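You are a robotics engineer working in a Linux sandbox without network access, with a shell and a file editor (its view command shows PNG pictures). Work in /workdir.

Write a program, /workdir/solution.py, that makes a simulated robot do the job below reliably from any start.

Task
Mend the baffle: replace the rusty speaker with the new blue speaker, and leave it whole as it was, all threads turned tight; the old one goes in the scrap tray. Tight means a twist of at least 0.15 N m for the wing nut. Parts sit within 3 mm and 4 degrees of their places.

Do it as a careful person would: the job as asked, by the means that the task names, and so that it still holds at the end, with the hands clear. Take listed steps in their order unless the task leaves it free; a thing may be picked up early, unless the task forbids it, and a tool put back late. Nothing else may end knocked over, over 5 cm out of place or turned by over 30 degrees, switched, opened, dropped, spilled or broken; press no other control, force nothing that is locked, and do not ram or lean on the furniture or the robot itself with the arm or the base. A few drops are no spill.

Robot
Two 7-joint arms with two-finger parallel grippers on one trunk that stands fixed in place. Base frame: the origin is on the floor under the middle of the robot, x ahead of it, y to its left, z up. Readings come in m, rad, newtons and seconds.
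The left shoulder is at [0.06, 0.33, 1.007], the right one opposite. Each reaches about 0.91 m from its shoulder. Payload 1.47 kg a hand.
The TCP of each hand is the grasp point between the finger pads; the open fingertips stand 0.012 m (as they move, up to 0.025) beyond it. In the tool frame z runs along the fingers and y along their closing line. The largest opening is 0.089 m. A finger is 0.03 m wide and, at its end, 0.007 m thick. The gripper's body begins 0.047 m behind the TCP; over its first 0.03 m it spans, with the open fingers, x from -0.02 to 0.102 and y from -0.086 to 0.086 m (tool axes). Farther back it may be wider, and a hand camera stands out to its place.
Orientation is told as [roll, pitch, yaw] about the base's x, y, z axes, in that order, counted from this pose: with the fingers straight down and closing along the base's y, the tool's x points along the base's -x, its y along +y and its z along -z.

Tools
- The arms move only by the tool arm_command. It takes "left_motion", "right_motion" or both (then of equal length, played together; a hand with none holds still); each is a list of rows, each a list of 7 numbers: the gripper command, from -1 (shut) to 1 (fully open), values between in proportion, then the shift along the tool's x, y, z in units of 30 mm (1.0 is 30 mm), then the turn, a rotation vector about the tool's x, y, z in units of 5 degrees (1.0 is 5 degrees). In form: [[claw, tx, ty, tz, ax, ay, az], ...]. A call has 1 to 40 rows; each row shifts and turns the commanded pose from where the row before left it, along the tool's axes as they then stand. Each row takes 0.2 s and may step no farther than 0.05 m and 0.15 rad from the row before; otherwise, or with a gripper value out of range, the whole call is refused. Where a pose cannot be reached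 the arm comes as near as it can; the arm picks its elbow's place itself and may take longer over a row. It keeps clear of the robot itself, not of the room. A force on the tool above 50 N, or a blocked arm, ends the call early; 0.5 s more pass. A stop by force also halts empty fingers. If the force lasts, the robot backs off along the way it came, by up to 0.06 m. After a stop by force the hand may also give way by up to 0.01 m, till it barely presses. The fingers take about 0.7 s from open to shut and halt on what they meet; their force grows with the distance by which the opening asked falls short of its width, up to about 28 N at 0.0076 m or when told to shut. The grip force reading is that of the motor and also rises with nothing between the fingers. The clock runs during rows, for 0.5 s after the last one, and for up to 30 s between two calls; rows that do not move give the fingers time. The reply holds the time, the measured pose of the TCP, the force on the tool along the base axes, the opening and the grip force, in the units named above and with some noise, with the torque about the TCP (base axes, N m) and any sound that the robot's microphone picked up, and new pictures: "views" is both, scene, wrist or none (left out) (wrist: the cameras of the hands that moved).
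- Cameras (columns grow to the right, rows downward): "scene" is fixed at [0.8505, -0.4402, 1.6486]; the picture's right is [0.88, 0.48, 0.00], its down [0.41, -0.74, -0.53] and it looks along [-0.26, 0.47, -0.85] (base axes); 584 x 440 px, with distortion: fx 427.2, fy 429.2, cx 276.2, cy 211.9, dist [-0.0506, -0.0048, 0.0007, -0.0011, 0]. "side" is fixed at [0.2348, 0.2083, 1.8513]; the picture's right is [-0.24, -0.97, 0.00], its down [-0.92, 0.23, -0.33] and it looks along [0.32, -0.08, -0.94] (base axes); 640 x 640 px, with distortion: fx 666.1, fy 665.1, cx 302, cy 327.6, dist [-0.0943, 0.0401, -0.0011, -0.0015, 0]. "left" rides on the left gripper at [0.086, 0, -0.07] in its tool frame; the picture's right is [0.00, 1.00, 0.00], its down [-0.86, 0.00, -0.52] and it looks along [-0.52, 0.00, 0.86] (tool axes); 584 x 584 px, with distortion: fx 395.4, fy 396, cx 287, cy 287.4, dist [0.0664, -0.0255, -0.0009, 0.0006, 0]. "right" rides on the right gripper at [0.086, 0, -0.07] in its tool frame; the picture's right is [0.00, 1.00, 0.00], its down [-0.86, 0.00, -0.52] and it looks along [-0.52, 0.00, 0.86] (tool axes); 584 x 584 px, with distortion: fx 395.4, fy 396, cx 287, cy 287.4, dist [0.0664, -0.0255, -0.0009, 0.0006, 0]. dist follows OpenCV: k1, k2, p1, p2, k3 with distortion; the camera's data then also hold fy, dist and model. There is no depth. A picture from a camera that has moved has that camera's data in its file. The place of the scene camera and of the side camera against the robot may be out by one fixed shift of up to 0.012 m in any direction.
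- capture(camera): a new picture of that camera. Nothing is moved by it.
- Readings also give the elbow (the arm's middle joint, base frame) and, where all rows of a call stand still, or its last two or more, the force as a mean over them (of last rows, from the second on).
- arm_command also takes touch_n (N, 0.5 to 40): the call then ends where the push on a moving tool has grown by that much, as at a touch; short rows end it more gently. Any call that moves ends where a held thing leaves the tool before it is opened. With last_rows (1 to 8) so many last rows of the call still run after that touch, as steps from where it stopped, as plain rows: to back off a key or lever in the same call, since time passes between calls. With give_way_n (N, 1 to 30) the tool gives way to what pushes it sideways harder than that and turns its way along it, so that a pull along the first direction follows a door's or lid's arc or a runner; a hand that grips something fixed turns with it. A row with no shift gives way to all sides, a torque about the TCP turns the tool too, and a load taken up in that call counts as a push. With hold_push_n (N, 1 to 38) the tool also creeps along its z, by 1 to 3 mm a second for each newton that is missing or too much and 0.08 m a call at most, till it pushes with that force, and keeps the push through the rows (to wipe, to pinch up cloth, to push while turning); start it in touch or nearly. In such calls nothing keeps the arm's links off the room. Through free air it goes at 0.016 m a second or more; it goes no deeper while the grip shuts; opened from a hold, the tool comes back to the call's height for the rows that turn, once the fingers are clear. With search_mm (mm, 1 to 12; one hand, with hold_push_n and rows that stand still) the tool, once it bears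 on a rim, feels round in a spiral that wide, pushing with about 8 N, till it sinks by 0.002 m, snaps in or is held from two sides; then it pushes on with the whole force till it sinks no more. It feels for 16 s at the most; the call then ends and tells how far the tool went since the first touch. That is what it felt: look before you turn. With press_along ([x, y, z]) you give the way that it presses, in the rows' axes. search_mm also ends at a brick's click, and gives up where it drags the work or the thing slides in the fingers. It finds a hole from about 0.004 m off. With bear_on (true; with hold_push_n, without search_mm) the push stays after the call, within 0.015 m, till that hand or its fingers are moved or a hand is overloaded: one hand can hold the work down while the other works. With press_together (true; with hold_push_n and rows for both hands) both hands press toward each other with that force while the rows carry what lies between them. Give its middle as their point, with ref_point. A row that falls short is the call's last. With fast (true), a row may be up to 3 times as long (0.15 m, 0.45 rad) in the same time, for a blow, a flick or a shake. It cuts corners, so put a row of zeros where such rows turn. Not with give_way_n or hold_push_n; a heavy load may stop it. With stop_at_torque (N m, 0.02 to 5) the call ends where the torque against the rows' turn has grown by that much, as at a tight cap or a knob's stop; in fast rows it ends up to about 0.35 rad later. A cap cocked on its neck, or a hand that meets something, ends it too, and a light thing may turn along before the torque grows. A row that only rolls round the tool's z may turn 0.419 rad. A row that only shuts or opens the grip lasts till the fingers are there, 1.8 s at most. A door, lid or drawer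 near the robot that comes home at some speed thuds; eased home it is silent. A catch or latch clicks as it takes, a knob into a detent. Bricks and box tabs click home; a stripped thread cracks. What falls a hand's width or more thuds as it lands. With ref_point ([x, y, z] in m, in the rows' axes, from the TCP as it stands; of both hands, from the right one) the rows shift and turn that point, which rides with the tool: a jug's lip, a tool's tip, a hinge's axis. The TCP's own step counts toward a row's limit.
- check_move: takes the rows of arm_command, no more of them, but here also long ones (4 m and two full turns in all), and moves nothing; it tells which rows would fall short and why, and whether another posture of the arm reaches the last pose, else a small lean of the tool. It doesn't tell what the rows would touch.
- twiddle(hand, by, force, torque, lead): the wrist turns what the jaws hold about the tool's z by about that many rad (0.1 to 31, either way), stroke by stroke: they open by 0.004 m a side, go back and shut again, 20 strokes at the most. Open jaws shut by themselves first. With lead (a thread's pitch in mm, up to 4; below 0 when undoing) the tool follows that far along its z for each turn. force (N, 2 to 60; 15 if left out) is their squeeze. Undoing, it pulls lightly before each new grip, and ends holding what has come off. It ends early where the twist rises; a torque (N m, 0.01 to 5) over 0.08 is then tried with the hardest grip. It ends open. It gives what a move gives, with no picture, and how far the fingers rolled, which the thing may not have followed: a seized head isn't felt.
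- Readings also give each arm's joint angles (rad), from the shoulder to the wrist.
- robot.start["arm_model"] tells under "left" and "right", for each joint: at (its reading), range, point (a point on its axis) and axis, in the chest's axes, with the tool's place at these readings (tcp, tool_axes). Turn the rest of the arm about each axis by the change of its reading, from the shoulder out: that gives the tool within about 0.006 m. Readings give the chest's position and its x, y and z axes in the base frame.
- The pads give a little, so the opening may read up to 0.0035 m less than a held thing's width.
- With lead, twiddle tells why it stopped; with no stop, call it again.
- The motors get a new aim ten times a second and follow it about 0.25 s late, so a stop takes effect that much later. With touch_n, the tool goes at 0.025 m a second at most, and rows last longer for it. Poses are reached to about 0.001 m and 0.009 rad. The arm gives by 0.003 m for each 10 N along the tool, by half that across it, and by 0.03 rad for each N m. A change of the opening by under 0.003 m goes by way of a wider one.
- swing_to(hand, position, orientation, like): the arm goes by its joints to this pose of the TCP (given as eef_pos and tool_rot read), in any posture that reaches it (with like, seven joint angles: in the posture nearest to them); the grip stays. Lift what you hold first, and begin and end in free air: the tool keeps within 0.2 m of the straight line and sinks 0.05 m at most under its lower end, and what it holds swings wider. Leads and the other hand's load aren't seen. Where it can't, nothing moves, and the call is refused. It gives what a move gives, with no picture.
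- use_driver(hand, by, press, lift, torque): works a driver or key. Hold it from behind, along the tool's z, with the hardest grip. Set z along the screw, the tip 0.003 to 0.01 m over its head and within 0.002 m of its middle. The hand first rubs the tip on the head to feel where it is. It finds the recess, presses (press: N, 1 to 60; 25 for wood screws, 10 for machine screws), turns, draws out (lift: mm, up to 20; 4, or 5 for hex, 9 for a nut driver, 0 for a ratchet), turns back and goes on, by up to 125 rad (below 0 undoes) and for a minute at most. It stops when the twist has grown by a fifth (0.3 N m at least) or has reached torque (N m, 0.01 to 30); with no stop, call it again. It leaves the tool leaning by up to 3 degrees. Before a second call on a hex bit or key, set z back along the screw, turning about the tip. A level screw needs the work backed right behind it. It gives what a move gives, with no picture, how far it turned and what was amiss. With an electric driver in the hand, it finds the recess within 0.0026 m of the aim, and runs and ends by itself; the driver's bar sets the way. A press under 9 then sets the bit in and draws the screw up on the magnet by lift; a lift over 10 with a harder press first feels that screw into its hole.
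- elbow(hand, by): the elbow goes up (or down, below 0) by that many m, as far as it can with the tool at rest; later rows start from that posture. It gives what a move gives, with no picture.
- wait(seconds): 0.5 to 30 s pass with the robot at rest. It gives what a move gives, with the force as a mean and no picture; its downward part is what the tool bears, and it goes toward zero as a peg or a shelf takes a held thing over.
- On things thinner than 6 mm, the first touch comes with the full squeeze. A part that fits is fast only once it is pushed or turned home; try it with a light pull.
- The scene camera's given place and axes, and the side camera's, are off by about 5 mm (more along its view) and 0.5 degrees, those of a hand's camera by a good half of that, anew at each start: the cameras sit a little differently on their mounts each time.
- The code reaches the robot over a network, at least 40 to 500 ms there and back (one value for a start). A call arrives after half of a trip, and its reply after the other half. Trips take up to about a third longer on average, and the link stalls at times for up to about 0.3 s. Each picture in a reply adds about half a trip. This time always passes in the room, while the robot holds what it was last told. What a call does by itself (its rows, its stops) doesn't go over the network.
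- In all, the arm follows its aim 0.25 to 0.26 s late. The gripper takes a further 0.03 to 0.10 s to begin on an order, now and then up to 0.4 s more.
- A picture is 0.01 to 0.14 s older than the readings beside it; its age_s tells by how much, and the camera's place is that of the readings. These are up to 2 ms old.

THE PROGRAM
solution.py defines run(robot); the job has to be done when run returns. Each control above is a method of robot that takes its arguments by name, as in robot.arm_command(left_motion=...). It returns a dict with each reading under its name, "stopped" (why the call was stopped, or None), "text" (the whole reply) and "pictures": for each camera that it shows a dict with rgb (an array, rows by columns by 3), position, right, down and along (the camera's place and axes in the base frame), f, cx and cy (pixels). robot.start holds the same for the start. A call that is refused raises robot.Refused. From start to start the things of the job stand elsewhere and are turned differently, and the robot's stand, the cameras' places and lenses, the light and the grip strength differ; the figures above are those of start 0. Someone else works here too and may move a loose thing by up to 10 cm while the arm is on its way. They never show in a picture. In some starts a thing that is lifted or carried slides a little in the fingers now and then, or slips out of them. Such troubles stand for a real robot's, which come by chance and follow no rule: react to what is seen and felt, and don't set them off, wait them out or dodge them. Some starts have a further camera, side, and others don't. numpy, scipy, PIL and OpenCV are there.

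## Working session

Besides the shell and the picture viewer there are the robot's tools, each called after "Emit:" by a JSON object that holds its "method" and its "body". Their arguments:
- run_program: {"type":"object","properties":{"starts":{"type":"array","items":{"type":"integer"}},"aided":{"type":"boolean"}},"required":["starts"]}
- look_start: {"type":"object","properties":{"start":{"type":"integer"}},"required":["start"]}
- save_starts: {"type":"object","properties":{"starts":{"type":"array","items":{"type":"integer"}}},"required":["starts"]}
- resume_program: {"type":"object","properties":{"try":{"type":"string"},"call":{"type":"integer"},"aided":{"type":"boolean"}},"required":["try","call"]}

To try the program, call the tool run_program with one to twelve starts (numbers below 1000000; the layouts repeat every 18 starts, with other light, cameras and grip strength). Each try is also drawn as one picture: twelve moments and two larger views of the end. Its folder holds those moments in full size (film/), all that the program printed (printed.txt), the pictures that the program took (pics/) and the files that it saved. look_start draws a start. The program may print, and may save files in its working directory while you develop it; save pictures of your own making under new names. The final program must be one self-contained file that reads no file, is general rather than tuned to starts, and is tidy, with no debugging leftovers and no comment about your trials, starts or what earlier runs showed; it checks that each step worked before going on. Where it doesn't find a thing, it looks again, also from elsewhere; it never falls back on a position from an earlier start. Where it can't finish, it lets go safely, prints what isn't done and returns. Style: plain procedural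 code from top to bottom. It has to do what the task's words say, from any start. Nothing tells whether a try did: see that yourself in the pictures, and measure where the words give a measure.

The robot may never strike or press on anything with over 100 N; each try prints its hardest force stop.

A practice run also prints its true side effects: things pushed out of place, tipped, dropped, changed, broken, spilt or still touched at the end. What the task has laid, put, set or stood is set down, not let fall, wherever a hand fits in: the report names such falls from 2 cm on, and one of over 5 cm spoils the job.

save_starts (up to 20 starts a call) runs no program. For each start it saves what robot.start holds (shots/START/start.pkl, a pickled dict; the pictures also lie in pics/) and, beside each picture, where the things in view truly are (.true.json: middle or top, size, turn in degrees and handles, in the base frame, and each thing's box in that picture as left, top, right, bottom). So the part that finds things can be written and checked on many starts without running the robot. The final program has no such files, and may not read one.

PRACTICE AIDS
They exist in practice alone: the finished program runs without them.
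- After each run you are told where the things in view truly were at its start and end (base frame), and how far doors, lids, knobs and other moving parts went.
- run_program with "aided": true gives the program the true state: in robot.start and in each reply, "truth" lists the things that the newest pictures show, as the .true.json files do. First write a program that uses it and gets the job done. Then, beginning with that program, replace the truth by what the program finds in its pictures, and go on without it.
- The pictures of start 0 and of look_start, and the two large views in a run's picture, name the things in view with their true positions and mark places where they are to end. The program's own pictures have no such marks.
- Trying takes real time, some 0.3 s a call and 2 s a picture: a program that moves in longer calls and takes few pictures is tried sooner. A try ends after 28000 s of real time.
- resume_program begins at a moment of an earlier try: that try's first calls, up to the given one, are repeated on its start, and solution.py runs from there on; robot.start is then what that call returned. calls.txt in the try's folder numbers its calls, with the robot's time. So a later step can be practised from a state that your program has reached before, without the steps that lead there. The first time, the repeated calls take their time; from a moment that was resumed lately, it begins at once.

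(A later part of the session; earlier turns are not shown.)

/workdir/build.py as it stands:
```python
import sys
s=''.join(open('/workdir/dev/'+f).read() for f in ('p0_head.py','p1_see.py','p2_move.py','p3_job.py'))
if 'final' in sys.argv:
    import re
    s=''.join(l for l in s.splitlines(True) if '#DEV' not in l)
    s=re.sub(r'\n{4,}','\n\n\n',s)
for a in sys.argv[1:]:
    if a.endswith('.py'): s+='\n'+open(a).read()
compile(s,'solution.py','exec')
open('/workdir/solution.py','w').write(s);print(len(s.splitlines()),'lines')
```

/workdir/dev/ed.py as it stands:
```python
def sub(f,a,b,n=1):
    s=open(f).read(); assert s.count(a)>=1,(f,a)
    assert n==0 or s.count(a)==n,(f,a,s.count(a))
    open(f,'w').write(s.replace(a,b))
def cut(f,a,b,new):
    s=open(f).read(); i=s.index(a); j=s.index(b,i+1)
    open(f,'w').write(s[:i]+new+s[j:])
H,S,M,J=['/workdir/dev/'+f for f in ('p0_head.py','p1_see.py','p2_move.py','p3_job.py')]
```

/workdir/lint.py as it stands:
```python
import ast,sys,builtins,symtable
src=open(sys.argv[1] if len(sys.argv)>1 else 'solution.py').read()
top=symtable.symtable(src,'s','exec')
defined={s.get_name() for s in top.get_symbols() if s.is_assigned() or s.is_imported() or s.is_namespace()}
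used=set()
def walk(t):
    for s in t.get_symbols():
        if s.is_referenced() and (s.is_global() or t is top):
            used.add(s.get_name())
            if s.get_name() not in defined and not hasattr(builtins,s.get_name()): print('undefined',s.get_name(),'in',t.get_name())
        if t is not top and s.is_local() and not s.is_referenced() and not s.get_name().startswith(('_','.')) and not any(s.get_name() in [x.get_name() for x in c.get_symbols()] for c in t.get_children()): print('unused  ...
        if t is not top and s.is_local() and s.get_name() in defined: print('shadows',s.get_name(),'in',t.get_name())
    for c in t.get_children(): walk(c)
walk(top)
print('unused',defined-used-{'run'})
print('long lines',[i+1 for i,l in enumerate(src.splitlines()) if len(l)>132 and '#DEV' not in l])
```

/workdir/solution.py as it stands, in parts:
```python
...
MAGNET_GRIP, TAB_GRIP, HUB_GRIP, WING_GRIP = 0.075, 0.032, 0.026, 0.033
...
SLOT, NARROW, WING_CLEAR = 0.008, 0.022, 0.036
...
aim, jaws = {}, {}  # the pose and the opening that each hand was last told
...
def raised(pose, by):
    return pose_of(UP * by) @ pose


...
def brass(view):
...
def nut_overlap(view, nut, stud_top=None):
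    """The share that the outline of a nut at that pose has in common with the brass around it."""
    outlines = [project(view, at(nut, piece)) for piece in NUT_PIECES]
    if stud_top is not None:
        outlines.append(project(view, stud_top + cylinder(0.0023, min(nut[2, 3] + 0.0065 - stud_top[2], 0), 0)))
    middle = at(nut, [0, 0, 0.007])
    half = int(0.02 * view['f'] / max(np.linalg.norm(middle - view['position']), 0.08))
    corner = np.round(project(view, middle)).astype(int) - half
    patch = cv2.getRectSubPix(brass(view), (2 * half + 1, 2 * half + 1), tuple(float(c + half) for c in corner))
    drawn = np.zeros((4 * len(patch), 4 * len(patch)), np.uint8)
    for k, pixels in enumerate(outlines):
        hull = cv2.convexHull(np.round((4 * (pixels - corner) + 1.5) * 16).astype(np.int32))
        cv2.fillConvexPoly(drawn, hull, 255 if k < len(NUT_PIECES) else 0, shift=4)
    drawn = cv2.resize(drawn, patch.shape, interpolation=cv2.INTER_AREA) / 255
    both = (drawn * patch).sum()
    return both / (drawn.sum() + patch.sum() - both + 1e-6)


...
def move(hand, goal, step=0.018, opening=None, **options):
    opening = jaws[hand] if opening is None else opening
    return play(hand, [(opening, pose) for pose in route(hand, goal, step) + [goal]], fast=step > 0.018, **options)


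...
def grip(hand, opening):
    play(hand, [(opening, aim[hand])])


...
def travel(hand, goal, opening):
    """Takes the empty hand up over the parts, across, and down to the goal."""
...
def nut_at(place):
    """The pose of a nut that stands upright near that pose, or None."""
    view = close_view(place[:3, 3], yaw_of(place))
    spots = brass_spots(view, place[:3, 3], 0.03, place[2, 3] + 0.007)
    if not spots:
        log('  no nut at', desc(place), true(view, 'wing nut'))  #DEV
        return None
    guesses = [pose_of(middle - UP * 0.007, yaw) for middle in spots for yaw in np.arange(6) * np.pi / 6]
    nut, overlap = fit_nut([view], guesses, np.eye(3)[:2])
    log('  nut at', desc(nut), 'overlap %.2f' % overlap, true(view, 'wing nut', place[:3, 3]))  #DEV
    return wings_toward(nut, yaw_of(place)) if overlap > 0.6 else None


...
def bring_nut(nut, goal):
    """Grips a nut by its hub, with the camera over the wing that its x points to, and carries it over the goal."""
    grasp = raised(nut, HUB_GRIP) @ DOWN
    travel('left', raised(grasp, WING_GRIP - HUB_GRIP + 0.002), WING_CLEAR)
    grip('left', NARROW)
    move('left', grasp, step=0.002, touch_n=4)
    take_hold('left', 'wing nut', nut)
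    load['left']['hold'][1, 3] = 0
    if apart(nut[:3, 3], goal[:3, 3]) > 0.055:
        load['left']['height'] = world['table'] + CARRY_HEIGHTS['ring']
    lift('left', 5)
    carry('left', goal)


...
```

```bash
cd /workdir; sed -n 290,540p dev/p3_job.py
```

```text
    return work_nut(nut, -1, 8, SNUG)[1]


def steady_twist():
    """The twist with which the resting hand bears on a nut."""
    twists = []
    for _ in range(3):
        world['reading'] = world['robot'].wait(seconds=0.5)
        world['calls'] += 1  #DEV
        twists.append(world['reading']['left_ft_torque'][2])
    return np.median(twists)


def tighten_nut(corner):
    """Turns a seated nut on in small steps till it is tight, and says whether it hardly moved for that."""
    find_board()
    nut = nut_on(corner)
    if nut is None:
        seat_nut(corner)
        return False
    place = over_table(nut[:3, 3], NUT_SEAT - 0.0005)
    straddle(pose_of(place, yaw_of(nut)), 0.9)
    twists = []
    for turn in np.arange(turn_of('left', aim['left']) - 0.15, -2.3, -0.15):
        play('left', [(SLOT, pointing('left', place + UP * WING_GRIP, turn))] * 2)
        twists.append(steady_twist())
        tight = sum(twist >= TIGHT for twist in twists) == 2
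        if tight or world['reading']['left_opening'] > 0.016:
            break
    grip('left', WING_CLEAR)
    log('  TWISTS', corner, *['%.2f' % t for t in twists])  #DEV
    return tight and len(twists) <= 5


def tighten_nuts():
    """Goes round all nuts crosswise, as one may ease another."""
    return all([tighten_nut(corner) for corner in CORNERS])


# ---------------------------------------------------------------- the ring

def tab_grasp(ring):
    return ring @ pose_of([-TAB_RADIUS, 0, TAB_GRIP], np.pi / 2) @ DOWN


def free_place():
    """A bare place on the table, within reach and beside the board, on which the ring can wait."""
    blue = find('left', 'blue speaker')
    views = [world['view'], look('left', over_table(blue[:3, 3] + [-0.03, 0.2, 0], 0), 0.3)] + fixed_views()
    return barest_place(views)


def barest_place(views):
    middle, half, cell = shoulder('left') + [0.5, 0.1, 0], 0.5, 0.005
    bare = np.max([weight * np.prod(from_above([view], kind, middle, half, world['table'], cell), 0)
                   for view in views for kind, weight in (('mat', 1.0), ('blue', 0.96))], 0)
    x, y = grid(half, cell)
    points = np.stack([x + middle[0], y + middle[1], np.full_like(x, world['table'])], -1)
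    from_board = abs(at(np.linalg.inv(seen['board']), points)[..., :2]).max(2) - BOARD_HALF
    from_others = [abs(at(np.linalg.inv(seen['tray']), points)[..., :2]).max(2) - TRAY_HALF - 0.015,
                   np.linalg.norm(points - seen['blue speaker'][:3, 3], axis=2) - SPEAKER_RADIUS,
                   *[np.linalg.norm(points - place[:3, 3], axis=2) - 0.03 for place in world['bad places']]]
    bare = np.where(np.min([from_board, *from_others], 0) < 0.012, -9, bare).astype(np.float32)
    detour = 0.03 * from_board + np.maximum(points[..., 0] - seen['board'][0, 3] - 0.05, 0)
    u, v = grid(0.125, cell)
    choices = []
    for yaw in np.arange(-0.3, 1.2, 0.1):
        along, across = u * np.cos(yaw) + v * np.sin(yaw), v * np.cos(yaw) - u * np.sin(yaw)
        lugs = np.hypot(abs(along) - STUD_SPACING, abs(across) - STUD_SPACING) < 0.02
        footprint = (lugs | (np.hypot(u, v) < RING_OUTER + 0.01)).astype(np.float32)
        cost = 1 - cv2.filter2D(bare, -1, footprint / footprint.sum(), borderType=cv2.BORDER_CONSTANT) + detour
        wrists = points + at(tab_grasp(pose_of(UP * CARRY_HEIGHTS['ring'], yaw)), -UP * WRIST) - shoulder('left')
        cost += 10 * np.maximum(np.linalg.norm(wrists, axis=2) - REACH + 0.005, 0)
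        cost += 0.02 * abs(yaw - np.arctan2(wrists[..., 1], wrists[..., 0]))
        best = np.unravel_index(cost.argmin(), cost.shape)
        choices.append((cost[best], pose_of(points[best], yaw)))
    cost, place = min(choices, key=lambda choice: choice[0])
    log('free place', desc(place), cost)  #DEV
    cv2.imwrite('free.png', cv2.circle(np.clip(55 + bare * 200, 0, 255).astype(np.uint8), tuple(int(c) for c in (place[:2, 3] - middle[:2] + half) / cell), 18, 100))  #DEV
    if cost > 0.3:
        raise Setback('there is no free place for the ring')
    return place


def remove_ring():
    ring = find('left', 'ring')
    if ring[2, 3] < world['table'] + 0.005 and tilt_of(ring) < 0.05:
        return True
    goal = free_place()
    pick_up('left', 'ring', tab_grasp(ring), NARROW)
    lift('left', 9)
    measure_hold('left')
    carry('left', goal)
    measure_hold('left')
    if lower('left', goal, 3) > 0.005:
        world['bad places'].append(goal)
        raise Setback('the ring does not reach the table')
    release('left', NARROW)
    return False


def sits(part, goal):
    miss = between(goal, part)
    return np.linalg.norm(miss[:3, 3]) < 0.0025 and np.linalg.norm(rotvec_of(miss)) < np.radians(2.5)


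def fit_ring():
    find_board()
    ring = find('left', 'ring')
    goal = on_board(RING_SEAT)
    if sits(ring, squared_up(goal, yaw_of(ring))):
        return True
    pick_up('left', 'ring', tab_grasp(ring), NARROW)
    lift('left', 9)
    measure_hold('left')
    carry('left', goal)
    measure_hold('left')
    over_studs = STUD_TOP - RING_SEAT + 0.004
    for _ in range(5):
        move('left', tool_for('left', raised(goal, over_studs + 0.004)), step=0.005, touch_n=6)
        check_hold('left')
        measure_hold('left')
        gap = lower('left', goal, 3, over_studs)
        if gap > 0.003:
            gap = feel_in('left', goal, 4, 3)
        ring = measure_hold('left')
        log('  ring gap %.1f' % (gap * 1000), desc(between(goal, ring)))  #DEV
        if ring[2, 3] - goal[2, 3] < 0.004 and tilt_of(ring) < 0.05:
            release('left', NARROW)
            return False
    raise Setback('the ring does not go on its studs')


# ---------------------------------------------------------------- the speakers

def scrap_old_speaker():
    name = 'rusty speaker'
    leans = {hand: max(least_lean(hand, over_table(seen[thing][:3, 3], 0.135)) for thing in (name, 'tray')) for hand in SIDES}
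    hand = 'left' if leans['left'] <= max(leans['right'], 0.3) else 'right'
    if hand not in mount:
        board = find_board()
        view = look(hand, board[:3, 3])
        if fit([view], 'board', board, np.zeros(6), (25, 14, 7, 3))[1] > 0.7:
            mount[hand] = view['error']
        log('right camera', mount.get(hand))  #DEV
    tray = find(hand, 'tray')
    speaker = find(hand, name)
    offset = between(tray, speaker)[:3, 3]
    if max(abs(offset[:2])) < 0.03 and offset[2] < TRAY_FLOOR + 0.005:
        return True
    pick_up(hand, name, magnet_grasp(hand, speaker, tray), WIDEST)
    lift(hand, 14)
    yaw = yaw_of(measure_hold(hand)) - turn_of(hand, aim[hand]) + bearing(hand, tray[:3, 3]) - bearing(hand, speaker[:3, 3])
    goal = pose_of(over_table(tray[:3, 3], TRAY_FLOOR), yaw)
    carry(hand, goal)
    measure_hold(hand)
    if lower(hand, goal, 3.5) > 0.005:
        raise Setback('the rusty speaker does not reach the floor of the tray')
    release(hand, WIDEST)
    return False


def with_label(speaker):
    """A speaker's pose, turned so that its label lies in it as the old label lay on the board."""
    turn, match = label_turn(label_print([world['view']], speaker), world['label'])
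    log('  label %.1f match %.2f' % (np.degrees(turn), match))  #DEV
    return speaker @ pose_of(yaw=turn) if match > 0.5 else speaker


def fit_new_speaker():
    name = 'blue speaker'
    find_board()
    speaker = seen[name] = with_label(find('left', name))
    goal = on_board(RECESS_FLOOR)
    if sits(speaker, goal):
        return True
    twist = wrap(yaw_of(goal) - yaw_of(speaker) - bearing('left', goal[:3, 3]) + bearing('left', speaker[:3, 3]))
    grasp = magnet_grasp('left', speaker, goal, np.clip(twist, -2.7, 2.7) - twist)
    while stretch('left', raised(goal, 0.036) @ between(speaker, grasp)) > REACH and abs(twist) > 0.1:
        goal, twist = goal @ pose_of(yaw=-0.2 * twist), 0.8 * twist
    pick_up('left', name, grasp, WIDEST)
    lift('left', 14)
    measure_hold('left')
    carry('left', goal)
    load['left']['hold'] = between(tool('left'), with_label(measure_hold('left')))
    gap = lower('left', goal, 3)
    if gap > 0.003:
        gap = feel_in('left', goal, 6, 4)
    log('  speaker gap %.1f' % (gap * 1000))  #DEV
    if gap > 0.003:
        raise Setback('the blue speaker does not go into the recess')
    release('left', WIDEST)
    return False


# ---------------------------------------------------------------- the job

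def put_board_back():
    board, home = find_board(), world['home']
    if apart(board[:3, 3], home[:3, 3]) < 0.004 and abs(wrap(yaw_of(board) - yaw_of(home))) < 0.1:
        return True
    slide_board(pose_of(over_table(home[:3, 3], 0), yaw_of(home)))
    return False


def inspect():
    """Checks that the ring has stayed in its place, and the rusty speaker in the tray."""
    find_board()
    ring = find('left', 'ring')
    log('inspect', desc(between(seen['board'], ring)))  #DEV
    return sits(ring, squared_up(on_board(RING_SEAT), yaw_of(ring))) and scrap_old_speaker()


def finish(step, arguments):
    """Calls a step till it finds its work done, and says whether it came to that."""
    for _ in range(7):
        log('=====', step.__name__, arguments)  #DEV
        try:
            if step(*arguments):
                return True
        except (Setback, world['robot'].Refused) as setback:
            print('Setback:', setback)
            log('SETBACK', setback)  #DEV
            for hand in SIDES:
                back_off(hand)
    return False


def run(robot):
    world.update(robot=robot, reading=robot.start, table=0.74)
    world['fixed cameras'] = [name for name in robot.start['pictures'] if name not in SIDES]
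    world['bad places'] = []
    for hand in SIDES:
        aim[hand], jaws[hand] = tool(hand), WIDEST
    steps = [('find the parts', survey), ('bring the board within reach', board_in_reach), ('measure the board', calibrate),
             *[('take the wing nuts off', remove_nut, corner) for corner in CORNERS],
             ('take the ring off', remove_ring), ('scrap the rusty speaker', scrap_old_speaker),
             ('fit the blue speaker', fit_new_speaker), ('put the ring on', fit_ring),
             *[('put the wing nuts on', start_nut, corner) for corner in CORNERS],
             *[('run the wing nuts down', seat_nut, corner) for corner in CORNERS], ('tighten the wing nuts', tighten_nuts),
             ('put the board back', put_board_back), ('see that all parts sit right', inspect)]
    while steps and finish(steps[0][1], steps[0][2:]):
        del steps[0]
    for hand in SIDES:
        back_off(hand)
        move(hand, rest_pose(hand), 0.04, WIDEST)
    print('Not done: ' + '; '.join(dict.fromkeys(step[0] for step in steps)) if steps else 'The baffle is mended.')
```

```bash
cd /workdir; cp -r dev dev_013; cat > /tmp/e.py <<'EOF'
exec(open('/workdir/dev/ed.py').read())
sub(S,'''    """The share that the outline of a nut at that pose has in common with the brass around it."""''','''    """How well the outline of a nut at that pose matches the brass around it; glare may hide some of the brass."""''')
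sub(S,"    return both / (drawn.sum() + patch.sum() - both + 1e-6)","    return both / (patch.sum() + 0.25 * (drawn.sum() - both) + 1e-6)")
sub(J,"if overlap > 0.6 else None","if overlap > 0.72 else None")
sub(J,'''    travel('left', raised(grasp, WING_GRIP - HUB_GRIP + 0.002), WING_CLEAR)
    grip('left', NARROW)
    move('left', grasp, step=0.002, touch_n=4)
''','''    travel('left', raised(grasp, max(aim['left'][2, 3] - grasp[2, 3], 0)), WING_CLEAR)
    grip('left', NARROW)
    move('left', grasp, step=0.004, touch_n=4)
''')
EOF
python /tmp/e.py; python build.py; python lint.py; grep -n "def travel" -A14 solution.py
```

```text
1324 lines
unused local near in true
unused local side in make_view
shadows z in make_view
shadows x in make_view
shadows y in make_view
shadows x in project
shadows y in project
shadows z in from_above
shadows x in from_above
shadows y in from_above
shadows x in search
shadows y in search
shadows z in search
shadows x in lambda
shadows y in lambda
shadows x in lambda
shadows y in lambda
shadows x in lug_patches
shadows y in lug_patches
unused local turns in four_times
unused local name in fit
unused local pose in misfit
unused local radius in cylinder
unused local low in cylinder
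unused local high in cylinder
shadows z in cylinder
unused local nut in overlap
unused local step in climb
shadows z in brass_spots
shadows y in places_to_try
shadows x in working_place
shadows y in working_place
shadows x in barest_place
shadows y in barest_place
unused set()
long lines []
556:def travel(hand, goal, opening):
557-    """Takes the empty hand up over the parts, across, and down to the goal."""
558-    gap = world['table'] + CLEAR_HEIGHT - goal[2, 3]
559-    if apart(aim[hand][:3, 3], goal[:3, 3]) > 0.005 or gap <= 0:
560-        rise(hand)
561-        if move(hand, raised(goal, max(gap, 0)), 0.04, opening):
562-            raise Setback('the %s arm is blocked' % hand)
563-    else:
564-        move(hand, raised(goal, max(aim[hand][2, 3] - goal[2, 3], 0)), 0.04, opening)
565-    if aim[hand][2, 3] > goal[2, 3] + 0.003:
566-        ease(hand, goal)
567-
568-
569-def rest_pose(hand):
570-    return pointing(hand, shoulder(hand) + [0.31, 0.11 * SIDES[hand], 0.06])
```

```bash
cd /workdir; cat > /tmp/e.py <<'EOF'
exec(open('/workdir/dev/ed.py').read())
sub(J,"    move('left', grasp, step=0.004, touch_n=4)\n","    move('left', grasp, step=0.003, touch_n=4)\n")
EOF
python /tmp/e.py; python build.py; tail -5 solution.py
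```

```text
1324 lines
        del steps[0]
    for hand in SIDES:
        back_off(hand)
        move(hand, rest_pose(hand), 0.04, WIDEST)
    print('Not done: ' + '; '.join(dict.fromkeys(step[0] for step in steps)) if steps else 'The baffle is mended.')
```

Emit:
{"method": "run_program", "body": {"starts": [108,109,110,111,112,113,114,115,116,117,118,119], "aided": false}}

```text
start 108: the program ran to its end; ended at 2141 s after 1167 calls; force stops 0; side effects: none; picture: runs/014_start108/film.png
truly, at the start (base frame, m): baffle board middle [0.621, 0.197, 0.764], turned -103.0 degrees; blue speaker middle [0.645, 0.507, 0.78], turned -34.0 degrees; clamp ring middle [0.621, 0.197, 0.783], turned -103.0 degrees; wing nut middle [0.674, 0.114, 0.782], turned -103.0 degrees; wing nut middle [0.704, 0.249, 0.782], turned -103.0 degrees; wing nut middle [0.569, 0.28, 0.782], turned -103.0 degrees; wing nut middle [0.538, 0.145, 0.782], turned -103.0 degrees; rusty speaker middle [0.621, 0.197, 0.804], turned -103.0 degrees; scrap top [0.625, -0.173, 0.744], turned -64.0 degrees; scrap tray middle [0.625, -0.173, 0.755], turned -64.0 degrees
truly, at the end (base frame, m): baffle board middle [0.618, 0.198, 0.764], turned -102.0 degrees; blue speaker middle [0.617, 0.197, 0.804], turned -103.0 degrees; clamp ring middle [0.617, 0.197, 0.783], turned -102.0 degrees; wing nut middle [0.671, 0.115, 0.782], turned -58.0 degrees; wing nut middle [0.7, 0.251, 0.782], turned 139.0 degrees; wing nut middle [0.565, 0.28, 0.782], turned 108.0 degrees; wing nut middle [0.535, 0.145, 0.782], turned -74.0 degrees; rusty speaker middle [0.625, -0.172, 0.784], turned -131.0 degrees; scrap top [0.625, -0.173, 0.744], turned -64.0 degrees
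Setback: the blue speaker is no longer where it was
The baffle is mended.

start 109: the program ran to its end; ended at 2063 s after 1163 calls; force stops 0; side effects: none; picture: runs/014_start109/film.png
truly, at the start (base frame, m): baffle board middle [0.694, 0.059, 0.764], turned -92.0 degrees; blue speaker middle [0.637, 0.339, 0.78], turned -88.0 degrees; clamp ring middle [0.694, 0.059, 0.783], turned -92.0 degrees; wing nut middle [0.761, -0.013, 0.782], turned -92.0 degrees; wing nut middle [0.766, 0.125, 0.782], turned -92.0 degrees; wing nut middle [0.628, 0.131, 0.782], turned -92.0 degrees; wing nut middle [0.622, -0.008, 0.782], turned -92.0 degrees; rusty speaker middle [0.694, 0.059, 0.804], turned -92.0 degrees; scrap top [0.659, -0.285, 0.744], turned -91.0 degrees
truly, at the end (base frame, m): baffle board middle [0.694, 0.06, 0.764], turned -89.0 degrees; blue speaker middle [0.695, 0.06, 0.804], turned -90.0 degrees; clamp ring middle [0.693, 0.06, 0.783], turned -90.0 degrees; wing nut middle [0.764, -0.008, 0.782], turned -20.0 degrees; wing nut middle [0.762, 0.13, 0.782], turned -23.0 degrees; wing nut middle [0.624, 0.129, 0.782], turned -67.0 degrees; wing nut middle [0.625, -0.01, 0.782], turned -49.0 degrees; rusty speaker middle [0.66, -0.284, 0.784], turned -128.0 degrees; scrap top [0.659, -0.285, 0.744], turned -91.0 degrees
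Setback: row 1 steps farther than a row can; nothing moved
The baffle is mended.

start 110: the program ran to its end; ended at 2090 s after 1302 calls; force stops 0; side effects: none; picture: runs/014_start110/film.png
truly, at the start (base frame, m): baffle board middle [0.658, 0.214, 0.764], turned -85.0 degrees; blue speaker middle [0.662, 0.525, 0.78], turned -24.0 degrees; clamp ring middle [0.658, 0.214, 0.783], turned -85.0 degrees; wing nut middle [0.732, 0.151, 0.782], turned -85.0 degrees; wing nut middle [0.721, 0.289, 0.782], turned -85.0 degrees; wing nut middle [0.583, 0.277, 0.782], turned -85.0 degrees; wing nut middle [0.594, 0.139, 0.782], turned -85.0 degrees; rusty speaker middle [0.658, 0.214, 0.804], turned -85.0 degrees; scrap top [0.612, -0.152, 0.744], turned -79.0 degrees; scrap tray middle [0.612, -0.152, 0.755], turned -79.0 degrees
truly, at the end (base frame, m): baffle board middle [0.657, 0.217, 0.764], turned -86.0 degrees; blue speaker middle [0.657, 0.216, 0.804], turned -87.0 degrees; clamp ring middle [0.657, 0.217, 0.783], turned -86.0 degrees; wing nut middle [0.732, 0.153, 0.782], turned -45.0 degrees; wing nut middle [0.721, 0.291, 0.782], turned -112.0 degrees; wing nut middle [0.583, 0.281, 0.782], turned -72.0 degrees; wing nut middle [0.594, 0.143, 0.782], turned -47.0 degrees; rusty speaker middle [0.611, -0.152, 0.784], turned -116.0 degrees; scrap top [0.612, -0.152, 0.744], turned -79.0 degrees
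The baffle is mended.

start 111: the program ran to its end; ended at 2328 s after 1236 calls; force stops 0; side effects: none; picture: runs/014_start111/film.png
truly, at the start (base frame, m): baffle board middle [0.724, 0.149, 0.764], turned -81.0 degrees; blue speaker middle [0.756, 0.475, 0.78], turned 87.0 degrees; clamp ring middle [0.724, 0.149, 0.783], turned -81.0 degrees; wing nut middle [0.803, 0.092, 0.782], turned -81.0 degrees; wing nut middle [0.781, 0.229, 0.782], turned -81.0 degrees; wing nut middle [0.644, 0.206, 0.782], turned -81.0 degrees; wing nut middle [0.666, 0.069, 0.782], turned -81.0 degrees; rusty speaker middle [0.724, 0.149, 0.804], turned -81.0 degrees; scrap top [0.754, -0.172, 0.744], turned -86.0 degrees
truly, at the end (base frame, m): baffle board middle [0.722, 0.15, 0.764], turned -79.0 degrees; blue speaker middle [0.722, 0.15, 0.804], turned -79.0 degrees; clamp ring middle [0.722, 0.149, 0.783], turned -79.0 degrees; wing nut middle [0.803, 0.095, 0.782], turned -27.0 degrees; wing nut middle [0.777, 0.231, 0.782], turned -28.0 degrees; wing nut middle [0.641, 0.205, 0.782], turned -62.0 degrees; wing nut middle [0.667, 0.069, 0.782], turned -56.0 degrees; rusty speaker middle [0.754, -0.172, 0.784], turned -105.0 degrees; scrap top [0.754, -0.172, 0.744], turned -86.0 degrees
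Setback: the ring is not in the fingers
The baffle is mended.

start 112: the program ran to its end; ended at 2070 s after 1211 calls; force stops 0; side effects: none; picture: runs/014_start112/film.png
truly, at the start (base frame, m): baffle board middle [0.638, 0.089, 0.764], turned -82.0 degrees; blue speaker middle [0.679, 0.391, 0.78], turned -85.0 degrees; clamp ring middle [0.638, 0.089, 0.783], turned -82.0 degrees; wing nut middle [0.716, 0.03, 0.782], turned -82.0 degrees; wing nut middle [0.698, 0.167, 0.782], turned -82.0 degrees; wing nut middle [0.561, 0.149, 0.782], turned -82.0 degrees; wing nut middle [0.579, 0.012, 0.782], turned -82.0 degrees; rusty speaker middle [0.638, 0.089, 0.804], turned -82.0 degrees; scrap top [0.625, -0.247, 0.744], turned -83.0 degrees; scrap tray middle [0.625, -0.247, 0.755], turned -83.0 degrees
truly, at the end (base frame, m): baffle board middle [0.635, 0.089, 0.764], turned -84.0 degrees; blue speaker middle [0.636, 0.09, 0.804], turned -84.0 degrees; clamp ring middle [0.636, 0.088, 0.783], turned -84.0 degrees; wing nut middle [0.712, 0.028, 0.782], turned -29.0 degrees; wing nut middle [0.697, 0.165, 0.782], turned -25.0 degrees; wing nut middle [0.559, 0.15, 0.782], turned -61.0 degrees; wing nut middle [0.574, 0.012, 0.782], turned -68.0 degrees; rusty speaker middle [0.627, -0.247, 0.784], turned -114.0 degrees; scrap top [0.625, -0.247, 0.744], turned -83.0 degrees
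The baffle is mended.

start 113: the program ran to its end; ended at 1991 s after 1200 calls; force stops 0; side effects: none; picture: runs/014_start113/film.png
truly, at the start (base frame, m): baffle board middle [0.587, 0.008, 0.764], turned -87.0 degrees; blue speaker middle [0.563, 0.366, 0.78], turned 26.0 degrees; clamp ring middle [0.587, 0.008, 0.783], turned -87.0 degrees; wing nut middle [0.66, -0.057, 0.782], turned -87.0 degrees; wing nut middle [0.652, 0.081, 0.782], turned -87.0 degrees; wing nut middle [0.514, 0.073, 0.782], turned -87.0 degrees; wing nut middle [0.522, -0.065, 0.782], turned -87.0 degrees; rusty speaker middle [0.587, 0.008, 0.804], turned -87.0 degrees; scrap top [0.523, -0.324, 0.744], turned -94.0 degrees; scrap tray middle [0.523, -0.324, 0.755], turned -94.0 degrees
truly, at the end (base frame, m): baffle board middle [0.585, 0.01, 0.764], turned -87.0 degrees; blue speaker middle [0.585, 0.01, 0.804], turned -88.0 degrees; clamp ring middle [0.585, 0.01, 0.783], turned -88.0 degrees; wing nut middle [0.658, -0.056, 0.782], turned -43.0 degrees; wing nut middle [0.651, 0.083, 0.782], turned -37.0 degrees; wing nut middle [0.513, 0.076, 0.782], turned -60.0 degrees; wing nut middle [0.519, -0.062, 0.782], turned -61.0 degrees; rusty speaker middle [0.523, -0.324, 0.784], turned -118.0 degrees; scrap top [0.523, -0.324, 0.744], turned -94.0 degrees; scrap tray middle [0.523, -0.324, 0.755], turned -94.0 degrees
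The baffle is mended.

start 114: the program ran to its end; ended at 2327 s after 1202 calls; force stops 0; side effects: none; picture: runs/014_start114/film.png
truly, at the start (base frame, m): baffle board middle [0.706, 0.104, 0.764], turned -93.0 degrees; blue speaker middle [0.704, 0.474, 0.78], turned -157.0 degrees; clamp ring middle [0.706, 0.104, 0.783], turned -93.0 degrees; wing nut middle [0.772, 0.031, 0.782], turned -93.0 degrees; wing nut middle [0.779, 0.17, 0.782], turned -93.0 degrees; wing nut middle [0.64, 0.177, 0.782], turned -93.0 degrees; wing nut middle [0.633, 0.038, 0.782], turned -93.0 degrees; rusty speaker middle [0.706, 0.104, 0.804], turned -93.0 degrees; scrap top [0.671, -0.234, 0.744], turned -88.0 degrees; scrap tray middle [0.671, -0.234, 0.755], turned -88.0 degrees
truly, at the end (base frame, m): baffle board middle [0.705, 0.107, 0.764], turned -94.0 degrees; blue speaker middle [0.705, 0.106, 0.804], turned -95.0 degrees; clamp ring middle [0.705, 0.106, 0.783], turned -95.0 degrees; wing nut middle [0.768, 0.032, 0.782], turned -34.0 degrees; wing nut middle [0.779, 0.17, 0.782], turned -44.0 degrees; wing nut middle [0.641, 0.181, 0.782], turned -72.0 degrees; wing nut middle [0.63, 0.043, 0.782], turned -59.0 degrees; rusty speaker middle [0.673, -0.234, 0.784], turned -125.0 degrees; scrap top [0.671, -0.234, 0.744], turned -88.0 degrees
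Setback: the blue speaker is no longer where it was
The baffle is mended.

start 115: the program ran to its end; ended at 1923 s after 1176 calls; force stops 0; side effects: none; picture: runs/014_start115/film.png
truly, at the start (base frame, m): baffle board middle [0.54, 0.155, 0.764], turned -107.0 degrees; blue speaker middle [0.617, 0.512, 0.78], turned 148.0 degrees; clamp ring middle [0.54, 0.155, 0.783], turned -107.0 degrees; wing nut middle [0.586, 0.068, 0.782], turned -107.0 degrees; wing nut middle [0.626, 0.2, 0.782], turned -107.0 degrees; wing nut middle [0.494, 0.241, 0.782], turned -107.0 degrees; wing nut middle [0.453, 0.109, 0.782], turned -107.0 degrees; rusty speaker middle [0.54, 0.155, 0.804], turned -107.0 degrees; scrap top [0.491, -0.189, 0.744], turned -81.0 degrees; scrap tray middle [0.491, -0.189, 0.755], turned -81.0 degrees
truly, at the end (base frame, m): baffle board middle [0.538, 0.155, 0.764], turned -107.0 degrees; blue speaker middle [0.538, 0.155, 0.804], turned -108.0 degrees; clamp ring middle [0.539, 0.155, 0.783], turned -107.0 degrees; wing nut middle [0.585, 0.069, 0.782], turned -39.0 degrees; wing nut middle [0.625, 0.201, 0.782], turned 120.0 degrees; wing nut middle [0.492, 0.242, 0.782], turned 86.0 degrees; wing nut middle [0.452, 0.109, 0.782], turned -62.0 degrees; rusty speaker middle [0.491, -0.188, 0.784], turned -138.0 degrees; scrap top [0.491, -0.189, 0.744], turned -81.0 degrees; scrap tray middle [0.491, -0.189, 0.755], turned -81.0 degrees
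The baffle is mended.

start 116: the program ran to its end; ended at 2022 s after 1219 calls; force stops 0; side effects: none; picture: runs/014_start116/film.png
truly, at the start (base frame, m): baffle board middle [0.685, 0.272, 0.764], turned -105.0 degrees; blue speaker middle [0.676, 0.601, 0.78], turned -82.0 degrees; clamp ring middle [0.685, 0.272, 0.783], turned -105.0 degrees; wing nut middle [0.734, 0.187, 0.782], turned -105.0 degrees; wing nut middle [0.769, 0.321, 0.782], turned -105.0 degrees; wing nut middle [0.635, 0.357, 0.782], turned -105.0 degrees; wing nut middle [0.6, 0.223, 0.782], turned -105.0 degrees; rusty speaker middle [0.685, 0.272, 0.804], turned -105.0 degrees; scrap top [0.688, -0.127, 0.744], turned -88.0 degrees; scrap tray middle [0.688, -0.127, 0.755], turned -88.0 degrees
truly, at the end (base frame, m): baffle board middle [0.682, 0.273, 0.764], turned -105.0 degrees; blue speaker middle [0.682, 0.272, 0.804], turned -105.0 degrees; clamp ring middle [0.681, 0.273, 0.783], turned -105.0 degrees; wing nut middle [0.731, 0.188, 0.782], turned 131.0 degrees; wing nut middle [0.767, 0.322, 0.782], turned 133.0 degrees; wing nut middle [0.633, 0.358, 0.782], turned 88.0 degrees; wing nut middle [0.597, 0.224, 0.782], turned 99.0 degrees; rusty speaker middle [0.689, -0.128, 0.784], turned -136.0 degrees; scrap top [0.688, -0.127, 0.744], turned -88.0 degrees
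Setback: something is in the way of the left hand
The baffle is mended.

start 117: the program ran to its end; ended at 2001 s after 1182 calls; force stops 0; side effects: none; picture: runs/014_start117/film.png
truly, at the start (base frame, m): baffle board middle [0.626, 0.154, 0.764], turned -92.0 degrees; blue speaker middle [0.701, 0.422, 0.78], turned 168.0 degrees; clamp ring middle [0.626, 0.154, 0.783], turned -92.0 degrees; wing nut middle [0.693, 0.083, 0.782], turned -92.0 degrees; wing nut middle [0.697, 0.222, 0.782], turned -92.0 degrees; wing nut middle [0.558, 0.226, 0.782], turned -92.0 degrees; wing nut middle [0.554, 0.087, 0.782], turned -92.0 degrees; rusty speaker middle [0.626, 0.154, 0.804], turned -92.0 degrees; scrap top [0.671, -0.145, 0.744], turned -93.0 degrees; scrap tray middle [0.671, -0.145, 0.755], turned -93.0 degrees
truly, at the end (base frame, m): baffle board middle [0.624, 0.155, 0.764], turned -92.0 degrees; blue speaker middle [0.625, 0.155, 0.804], turned -92.0 degrees; clamp ring middle [0.624, 0.155, 0.783], turned -92.0 degrees; wing nut middle [0.691, 0.084, 0.782], turned -30.0 degrees; wing nut middle [0.695, 0.222, 0.782], turned -41.0 degrees; wing nut middle [0.557, 0.227, 0.782], turned -73.0 degrees; wing nut middle [0.552, 0.088, 0.782], turned -55.0 degrees; rusty speaker middle [0.671, -0.145, 0.784], turned -123.0 degrees; scrap top [0.671, -0.145, 0.744], turned -93.0 degrees
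Setback: the rusty speaker is not in the fingers
The baffle is mended.

start 118: the program ran to its end; ended at 1975 s after 1169 calls; force stops 0; side effects: none; picture: runs/014_start118/film.png
truly, at the start (base frame, m): baffle board middle [0.513, 0.144, 0.764], turned -96.0 degrees; blue speaker middle [0.554, 0.472, 0.78], turned -66.0 degrees; clamp ring middle [0.513, 0.144, 0.783], turned -96.0 degrees; wing nut middle [0.574, 0.067, 0.782], turned -96.0 degrees; wing nut middle [0.589, 0.205, 0.782], turned -96.0 degrees; wing nut middle [0.451, 0.22, 0.782], turned -96.0 degrees; wing nut middle [0.436, 0.082, 0.782], turned -96.0 degrees; rusty speaker middle [0.513, 0.144, 0.804], turned -96.0 degrees; scrap top [0.54, -0.194, 0.744], turned -74.0 degrees; scrap tray middle [0.54, -0.194, 0.755], turned -74.0 degrees
truly, at the end (base frame, m): baffle board middle [0.512, 0.148, 0.764], turned -97.0 degrees; blue speaker middle [0.512, 0.148, 0.804], turned -97.0 degrees; clamp ring middle [0.513, 0.147, 0.783], turned -97.0 degrees; wing nut middle [0.573, 0.07, 0.782], turned -43.0 degrees; wing nut middle [0.59, 0.208, 0.782], turned -40.0 degrees; wing nut middle [0.452, 0.225, 0.782], turned -73.0 degrees; wing nut middle [0.435, 0.087, 0.782], turned -65.0 degrees; rusty speaker middle [0.541, -0.194, 0.784], turned -121.0 degrees; scrap top [0.54, -0.194, 0.744], turned -74.0 degrees; scrap tray middle [0.54, -0.194, 0.755], turned -74.0 degrees
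The baffle is mended.

start 119: the program ran to its end; ended at 2397 s after 1202 calls; force stops 0; side effects: none; picture: runs/014_start119/film.png
truly, at the start (base frame, m): baffle board middle [0.615, 0.06, 0.764], turned -84.0 degrees; blue speaker middle [0.61, 0.331, 0.78], turned 94.0 degrees; clamp ring middle [0.615, 0.06, 0.783], turned -84.0 degrees; wing nut middle [0.692, -0.002, 0.782], turned -84.0 degrees; wing nut middle [0.677, 0.136, 0.782], turned -84.0 degrees; wing nut middle [0.539, 0.121, 0.782], turned -84.0 degrees; wing nut middle [0.554, -0.016, 0.782], turned -84.0 degrees; rusty speaker middle [0.615, 0.06, 0.804], turned -84.0 degrees; scrap top [0.606, -0.273, 0.744], turned -75.0 degrees; scrap tray middle [0.606, -0.273, 0.755], turned -75.0 degrees
truly, at the end (base frame, m): baffle board middle [0.612, 0.061, 0.764], turned -86.0 degrees; blue speaker middle [0.612, 0.062, 0.804], turned -86.0 degrees; clamp ring middle [0.612, 0.06, 0.783], turned -86.0 degrees; wing nut middle [0.687, -0.003, 0.782], turned -35.0 degrees; wing nut middle [0.676, 0.135, 0.782], turned -35.0 degrees; wing nut middle [0.538, 0.125, 0.782], turned -79.0 degrees; wing nut middle [0.548, -0.013, 0.782], turned -62.0 degrees; rusty speaker middle [0.607, -0.272, 0.784], turned -115.0 degrees; scrap top [0.606, -0.273, 0.744], turned -75.0 degrees; scrap tray middle [0.606, -0.273, 0.755], turned -75.0 degrees
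The baffle is mended.
```

```bash
cd /workdir/runs; for d in 014_start*; do echo "== $d"; grep TWISTS $d/log.txt | tail -8 | cut -c1-110; done
```

```text
== 014_start108
 1822   TWISTS (-1, -1) 0.03 0.14 0.21 0.23 0.25 0.25
 1870   TWISTS (1, 1) 0.01 0.18 0.19 0.23 0.25 0.25
 1908   TWISTS (-1, 1) 0.01 0.14 0.29 0.32
 1958   TWISTS (1, -1) 0.01 0.11 0.22 0.23 0.29 0.34
 1997   TWISTS (-1, -1) 0.02 0.09 0.29 0.37
 2031   TWISTS (1, 1) -0.01 0.28 0.25
 2070   TWISTS (-1, 1) 0.01 0.32 0.23 0.34
 2114   TWISTS (1, -1) 0.00 0.03 0.22 0.28 0.30
== 014_start109
 1709   TWISTS (-1, -1) -0.01 0.08 0.25 0.26
 1754   TWISTS (1, 1) 0.01 0.14 0.19 0.23 0.26 0.25
 1787   TWISTS (-1, 1) 0.00 0.28 0.33
 1843   TWISTS (1, -1) 0.02 0.08 0.12 0.16 0.20 0.19 0.25 0.29
 1876   TWISTS (-1, -1) 0.01 0.34 0.35
 1912   TWISTS (1, 1) -0.03 0.14 0.25 0.24
 1950   TWISTS (-1, 1) 0.04 0.11 0.31 0.36
 1988   TWISTS (1, -1) 0.01 0.17 0.28 0.28
== 014_start110
 1791   TWISTS (-1, -1) 0.01 0.12 0.26 0.29
 1835   TWISTS (1, 1) -0.01 0.14 0.23 0.23 0.28 0.32
 1870   TWISTS (-1, 1) -0.02 0.20 0.27 0.36
 1908   TWISTS (1, -1) -0.01 0.07 0.22 0.28 0.31
 1943   TWISTS (-1, -1) 0.01 0.09 0.26 0.30
 1976   TWISTS (1, 1) -0.01 0.13 0.28 0.30
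 2011   TWISTS (-1, 1) -0.01 0.14 0.28 0.37
 2049   TWISTS (1, -1) 0.01 0.09 0.20 0.30 0.32
== 014_start111
 1927   TWISTS (-1, -1) -0.01 0.15 0.21 0.28 0.27
 1993   TWISTS (1, 1) 0.01 0.10 0.13 0.19 0.20 0.21 0.23 0.27 0.25
 2034   TWISTS (-1, 1) -0.02 0.14 0.28 0.32
 2079   TWISTS (1, -1) 0.02 0.12 0.22 0.25 0.25
 2124   TWISTS (-1, -1) 0.00 0.07 0.23 0.32 0.34
 2164   TWISTS (1, 1) 0.02 0.17 0.25 0.30
 2206   TWISTS (-1, 1) 0.02 0.15 0.27 0.38
 2246   TWISTS (1, -1) -0.01 0.10 0.26 0.27
== 014_start112
 1729   TWISTS (-1, -1) 0.00 0.07 0.22 0.31 0.31
 1792   TWISTS (1, 1) 0.00 0.10 0.13 0.14 0.17 0.20 0.21 0.23 0.26 0.29
 1828   TWISTS (-1, 1) 0.02 0.13 0.26 0.31
 1872   TWISTS (1, -1) 0.01 0.18 0.21 0.20 0.24 0.27
 1912   TWISTS (-1, -1) -0.01 0.08 0.20 0.31 0.38
 1948   TWISTS (1, 1) -0.02 0.11 0.25 0.27
 1985   TWISTS (-1, 1) -0.02 0.10 0.24 0.30
 2020   TWISTS (1, -1) 0.00 0.14 0.24 0.27
== 014_start113
 1661   TWISTS (-1, -1) 0.00 0.07 0.18 0.24 0.26
 1716   TWISTS (1, 1) -0.02 0.02 0.10 0.16 0.17 0.17 0.20 0.27 0.27
 1751   TWISTS (-1, 1) -0.01 0.03 0.24 0.25
 1799   TWISTS (1, -1) 0.00 0.07 0.22 0.18 0.23 0.27 0.28
 1837   TWISTS (-1, -1) -0.02 0.11 0.21 0.31 0.30
 1875   TWISTS (1, 1) 0.02 0.13 0.26 0.21 0.28
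 1908   TWISTS (-1, 1) -0.01 0.10 0.24 0.30
 1947   TWISTS (1, -1) 0.00 0.08 0.23 0.27 0.27
== 014_start114
 1964   TWISTS (-1, -1) 0.01 0.10 0.18 0.21 0.26 0.29
 2020   TWISTS (1, 1) 0.03 0.15 0.17 0.20 0.24 0.22 0.27
 2064   TWISTS (-1, 1) -0.01 0.25 0.21 0.30
 2100   TWISTS (1, -1) -0.01 0.24 0.27
 2141   TWISTS (-1, -1) 0.00 0.13 0.27 0.28
 2188   TWISTS (1, 1) -0.02 0.09 0.22 0.26 0.31
 2230   TWISTS (-1, 1) 0.03 0.14 0.26 0.31
 2266   TWISTS (1, -1) 0.01 0.25 0.25
== 014_start115
 1627   TWISTS (-1, -1) 0.01 0.11 0.17 0.24 0.26
 1678   TWISTS (1, 1) -0.02 0.11 0.15 0.19 0.18 0.20 0.25 0.26
 1713   TWISTS (-1, 1) -0.01 0.11 0.26 0.30
 1751   TWISTS (1, -1) 0.00 0.04 0.21 0.24 0.24
 1785   TWISTS (-1, -1) -0.03 0.11 0.24 0.31
 1823   TWISTS (1, 1) -0.01 0.11 0.22 0.27 0.27
 1862   TWISTS (-1, 1) -0.01 0.11 0.23 0.31 0.44
 1900   TWISTS (1, -1) 0.00 0.12 0.24 0.21 0.29
== 014_start116
 1699   TWISTS (-1, -1) -0.01 0.09 0.18 0.21 0.20 0.26 0.27
 1749   TWISTS (1, 1) 0.02 0.13 0.17 0.18 0.20 0.22 0.24 0.31
 1788   TWISTS (-1, 1) 0.00 0.14 0.23 0.28 0.32
 1830   TWISTS (1, -1) 0.02 0.10 0.21 0.19 0.26 0.24
 1864   TWISTS (-1, -1) -0.02 0.11 0.27 0.32
 1904   TWISTS (1, 1) 0.01 0.08 0.22 0.27 0.24
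 1939   TWISTS (-1, 1) 0.05 0.14 0.31 0.33
 1977   TWISTS (1, -1) 0.01 0.05 0.27 0.23 0.29
== 014_start117
 1696   TWISTS (-1, -1) 0.00 0.23 0.26 0.28
 1752   TWISTS (1, 1) 0.02 0.10 0.12 0.17 0.21 0.22 0.21 0.25 0.28
 1788   TWISTS (-1, 1) -0.01 0.19 0.25 0.30
 1832   TWISTS (1, -1) -0.02 0.11 0.20 0.21 0.24 0.26
 1867   TWISTS (-1, -1) 0.00 0.09 0.26 0.31
 1902   TWISTS (1, 1) 0.02 0.14 0.25 0.25
 1938   TWISTS (-1, 1) 0.01 0.15 0.29 0.34
 1973   TWISTS (1, -1) 0.01 0.12 0.26 0.31
== 014_start118
 1668   TWISTS (-1, -1) 0.03 0.08 0.20 0.18 0.24 0.25
 1720   TWISTS (1, 1) 0.02 0.10 0.11 0.19 0.22 0.21 0.25 0.29
 1755   TWISTS (-1, 1) 0.04 0.14 0.28 0.32
 1798   TWISTS (1, -1) 0.04 0.11 0.18 0.20 0.25 0.26
 1837   TWISTS (-1, -1) 0.01 0.08 0.21 0.29 0.27
 1876   TWISTS (1, 1) 0.01 0.06 0.23 0.26 0.30
 1912   TWISTS (-1, 1) -0.03 0.27 0.18 0.27
 1951   TWISTS (1, -1) 0.02 0.11 0.22 0.25 0.29
== 014_start119
 1995   TWISTS (-1, -1) 0.01 0.17 0.20 0.25 0.31
 2066   TWISTS (1, 1) 0.01 0.07 0.12 0.15 0.16 0.18 0.19 0.24 0.24
 2110   TWISTS (-1, 1) -0.02 0.14 0.24 0.27
 2158   TWISTS (1, -1) -0.02 0.12 0.20 0.25 0.27
 2206   TWISTS (-1, -1) -0.02 0.12 0.23 0.29 0.41
 2255   TWISTS (1, 1) 0.00 0.09 0.20 0.26 0.40
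 2298   TWISTS (-1, 1) 0.00 0.11 0.25 0.35
 2341   TWISTS (1, -1) 0.00 0.13 0.27 0.29
```

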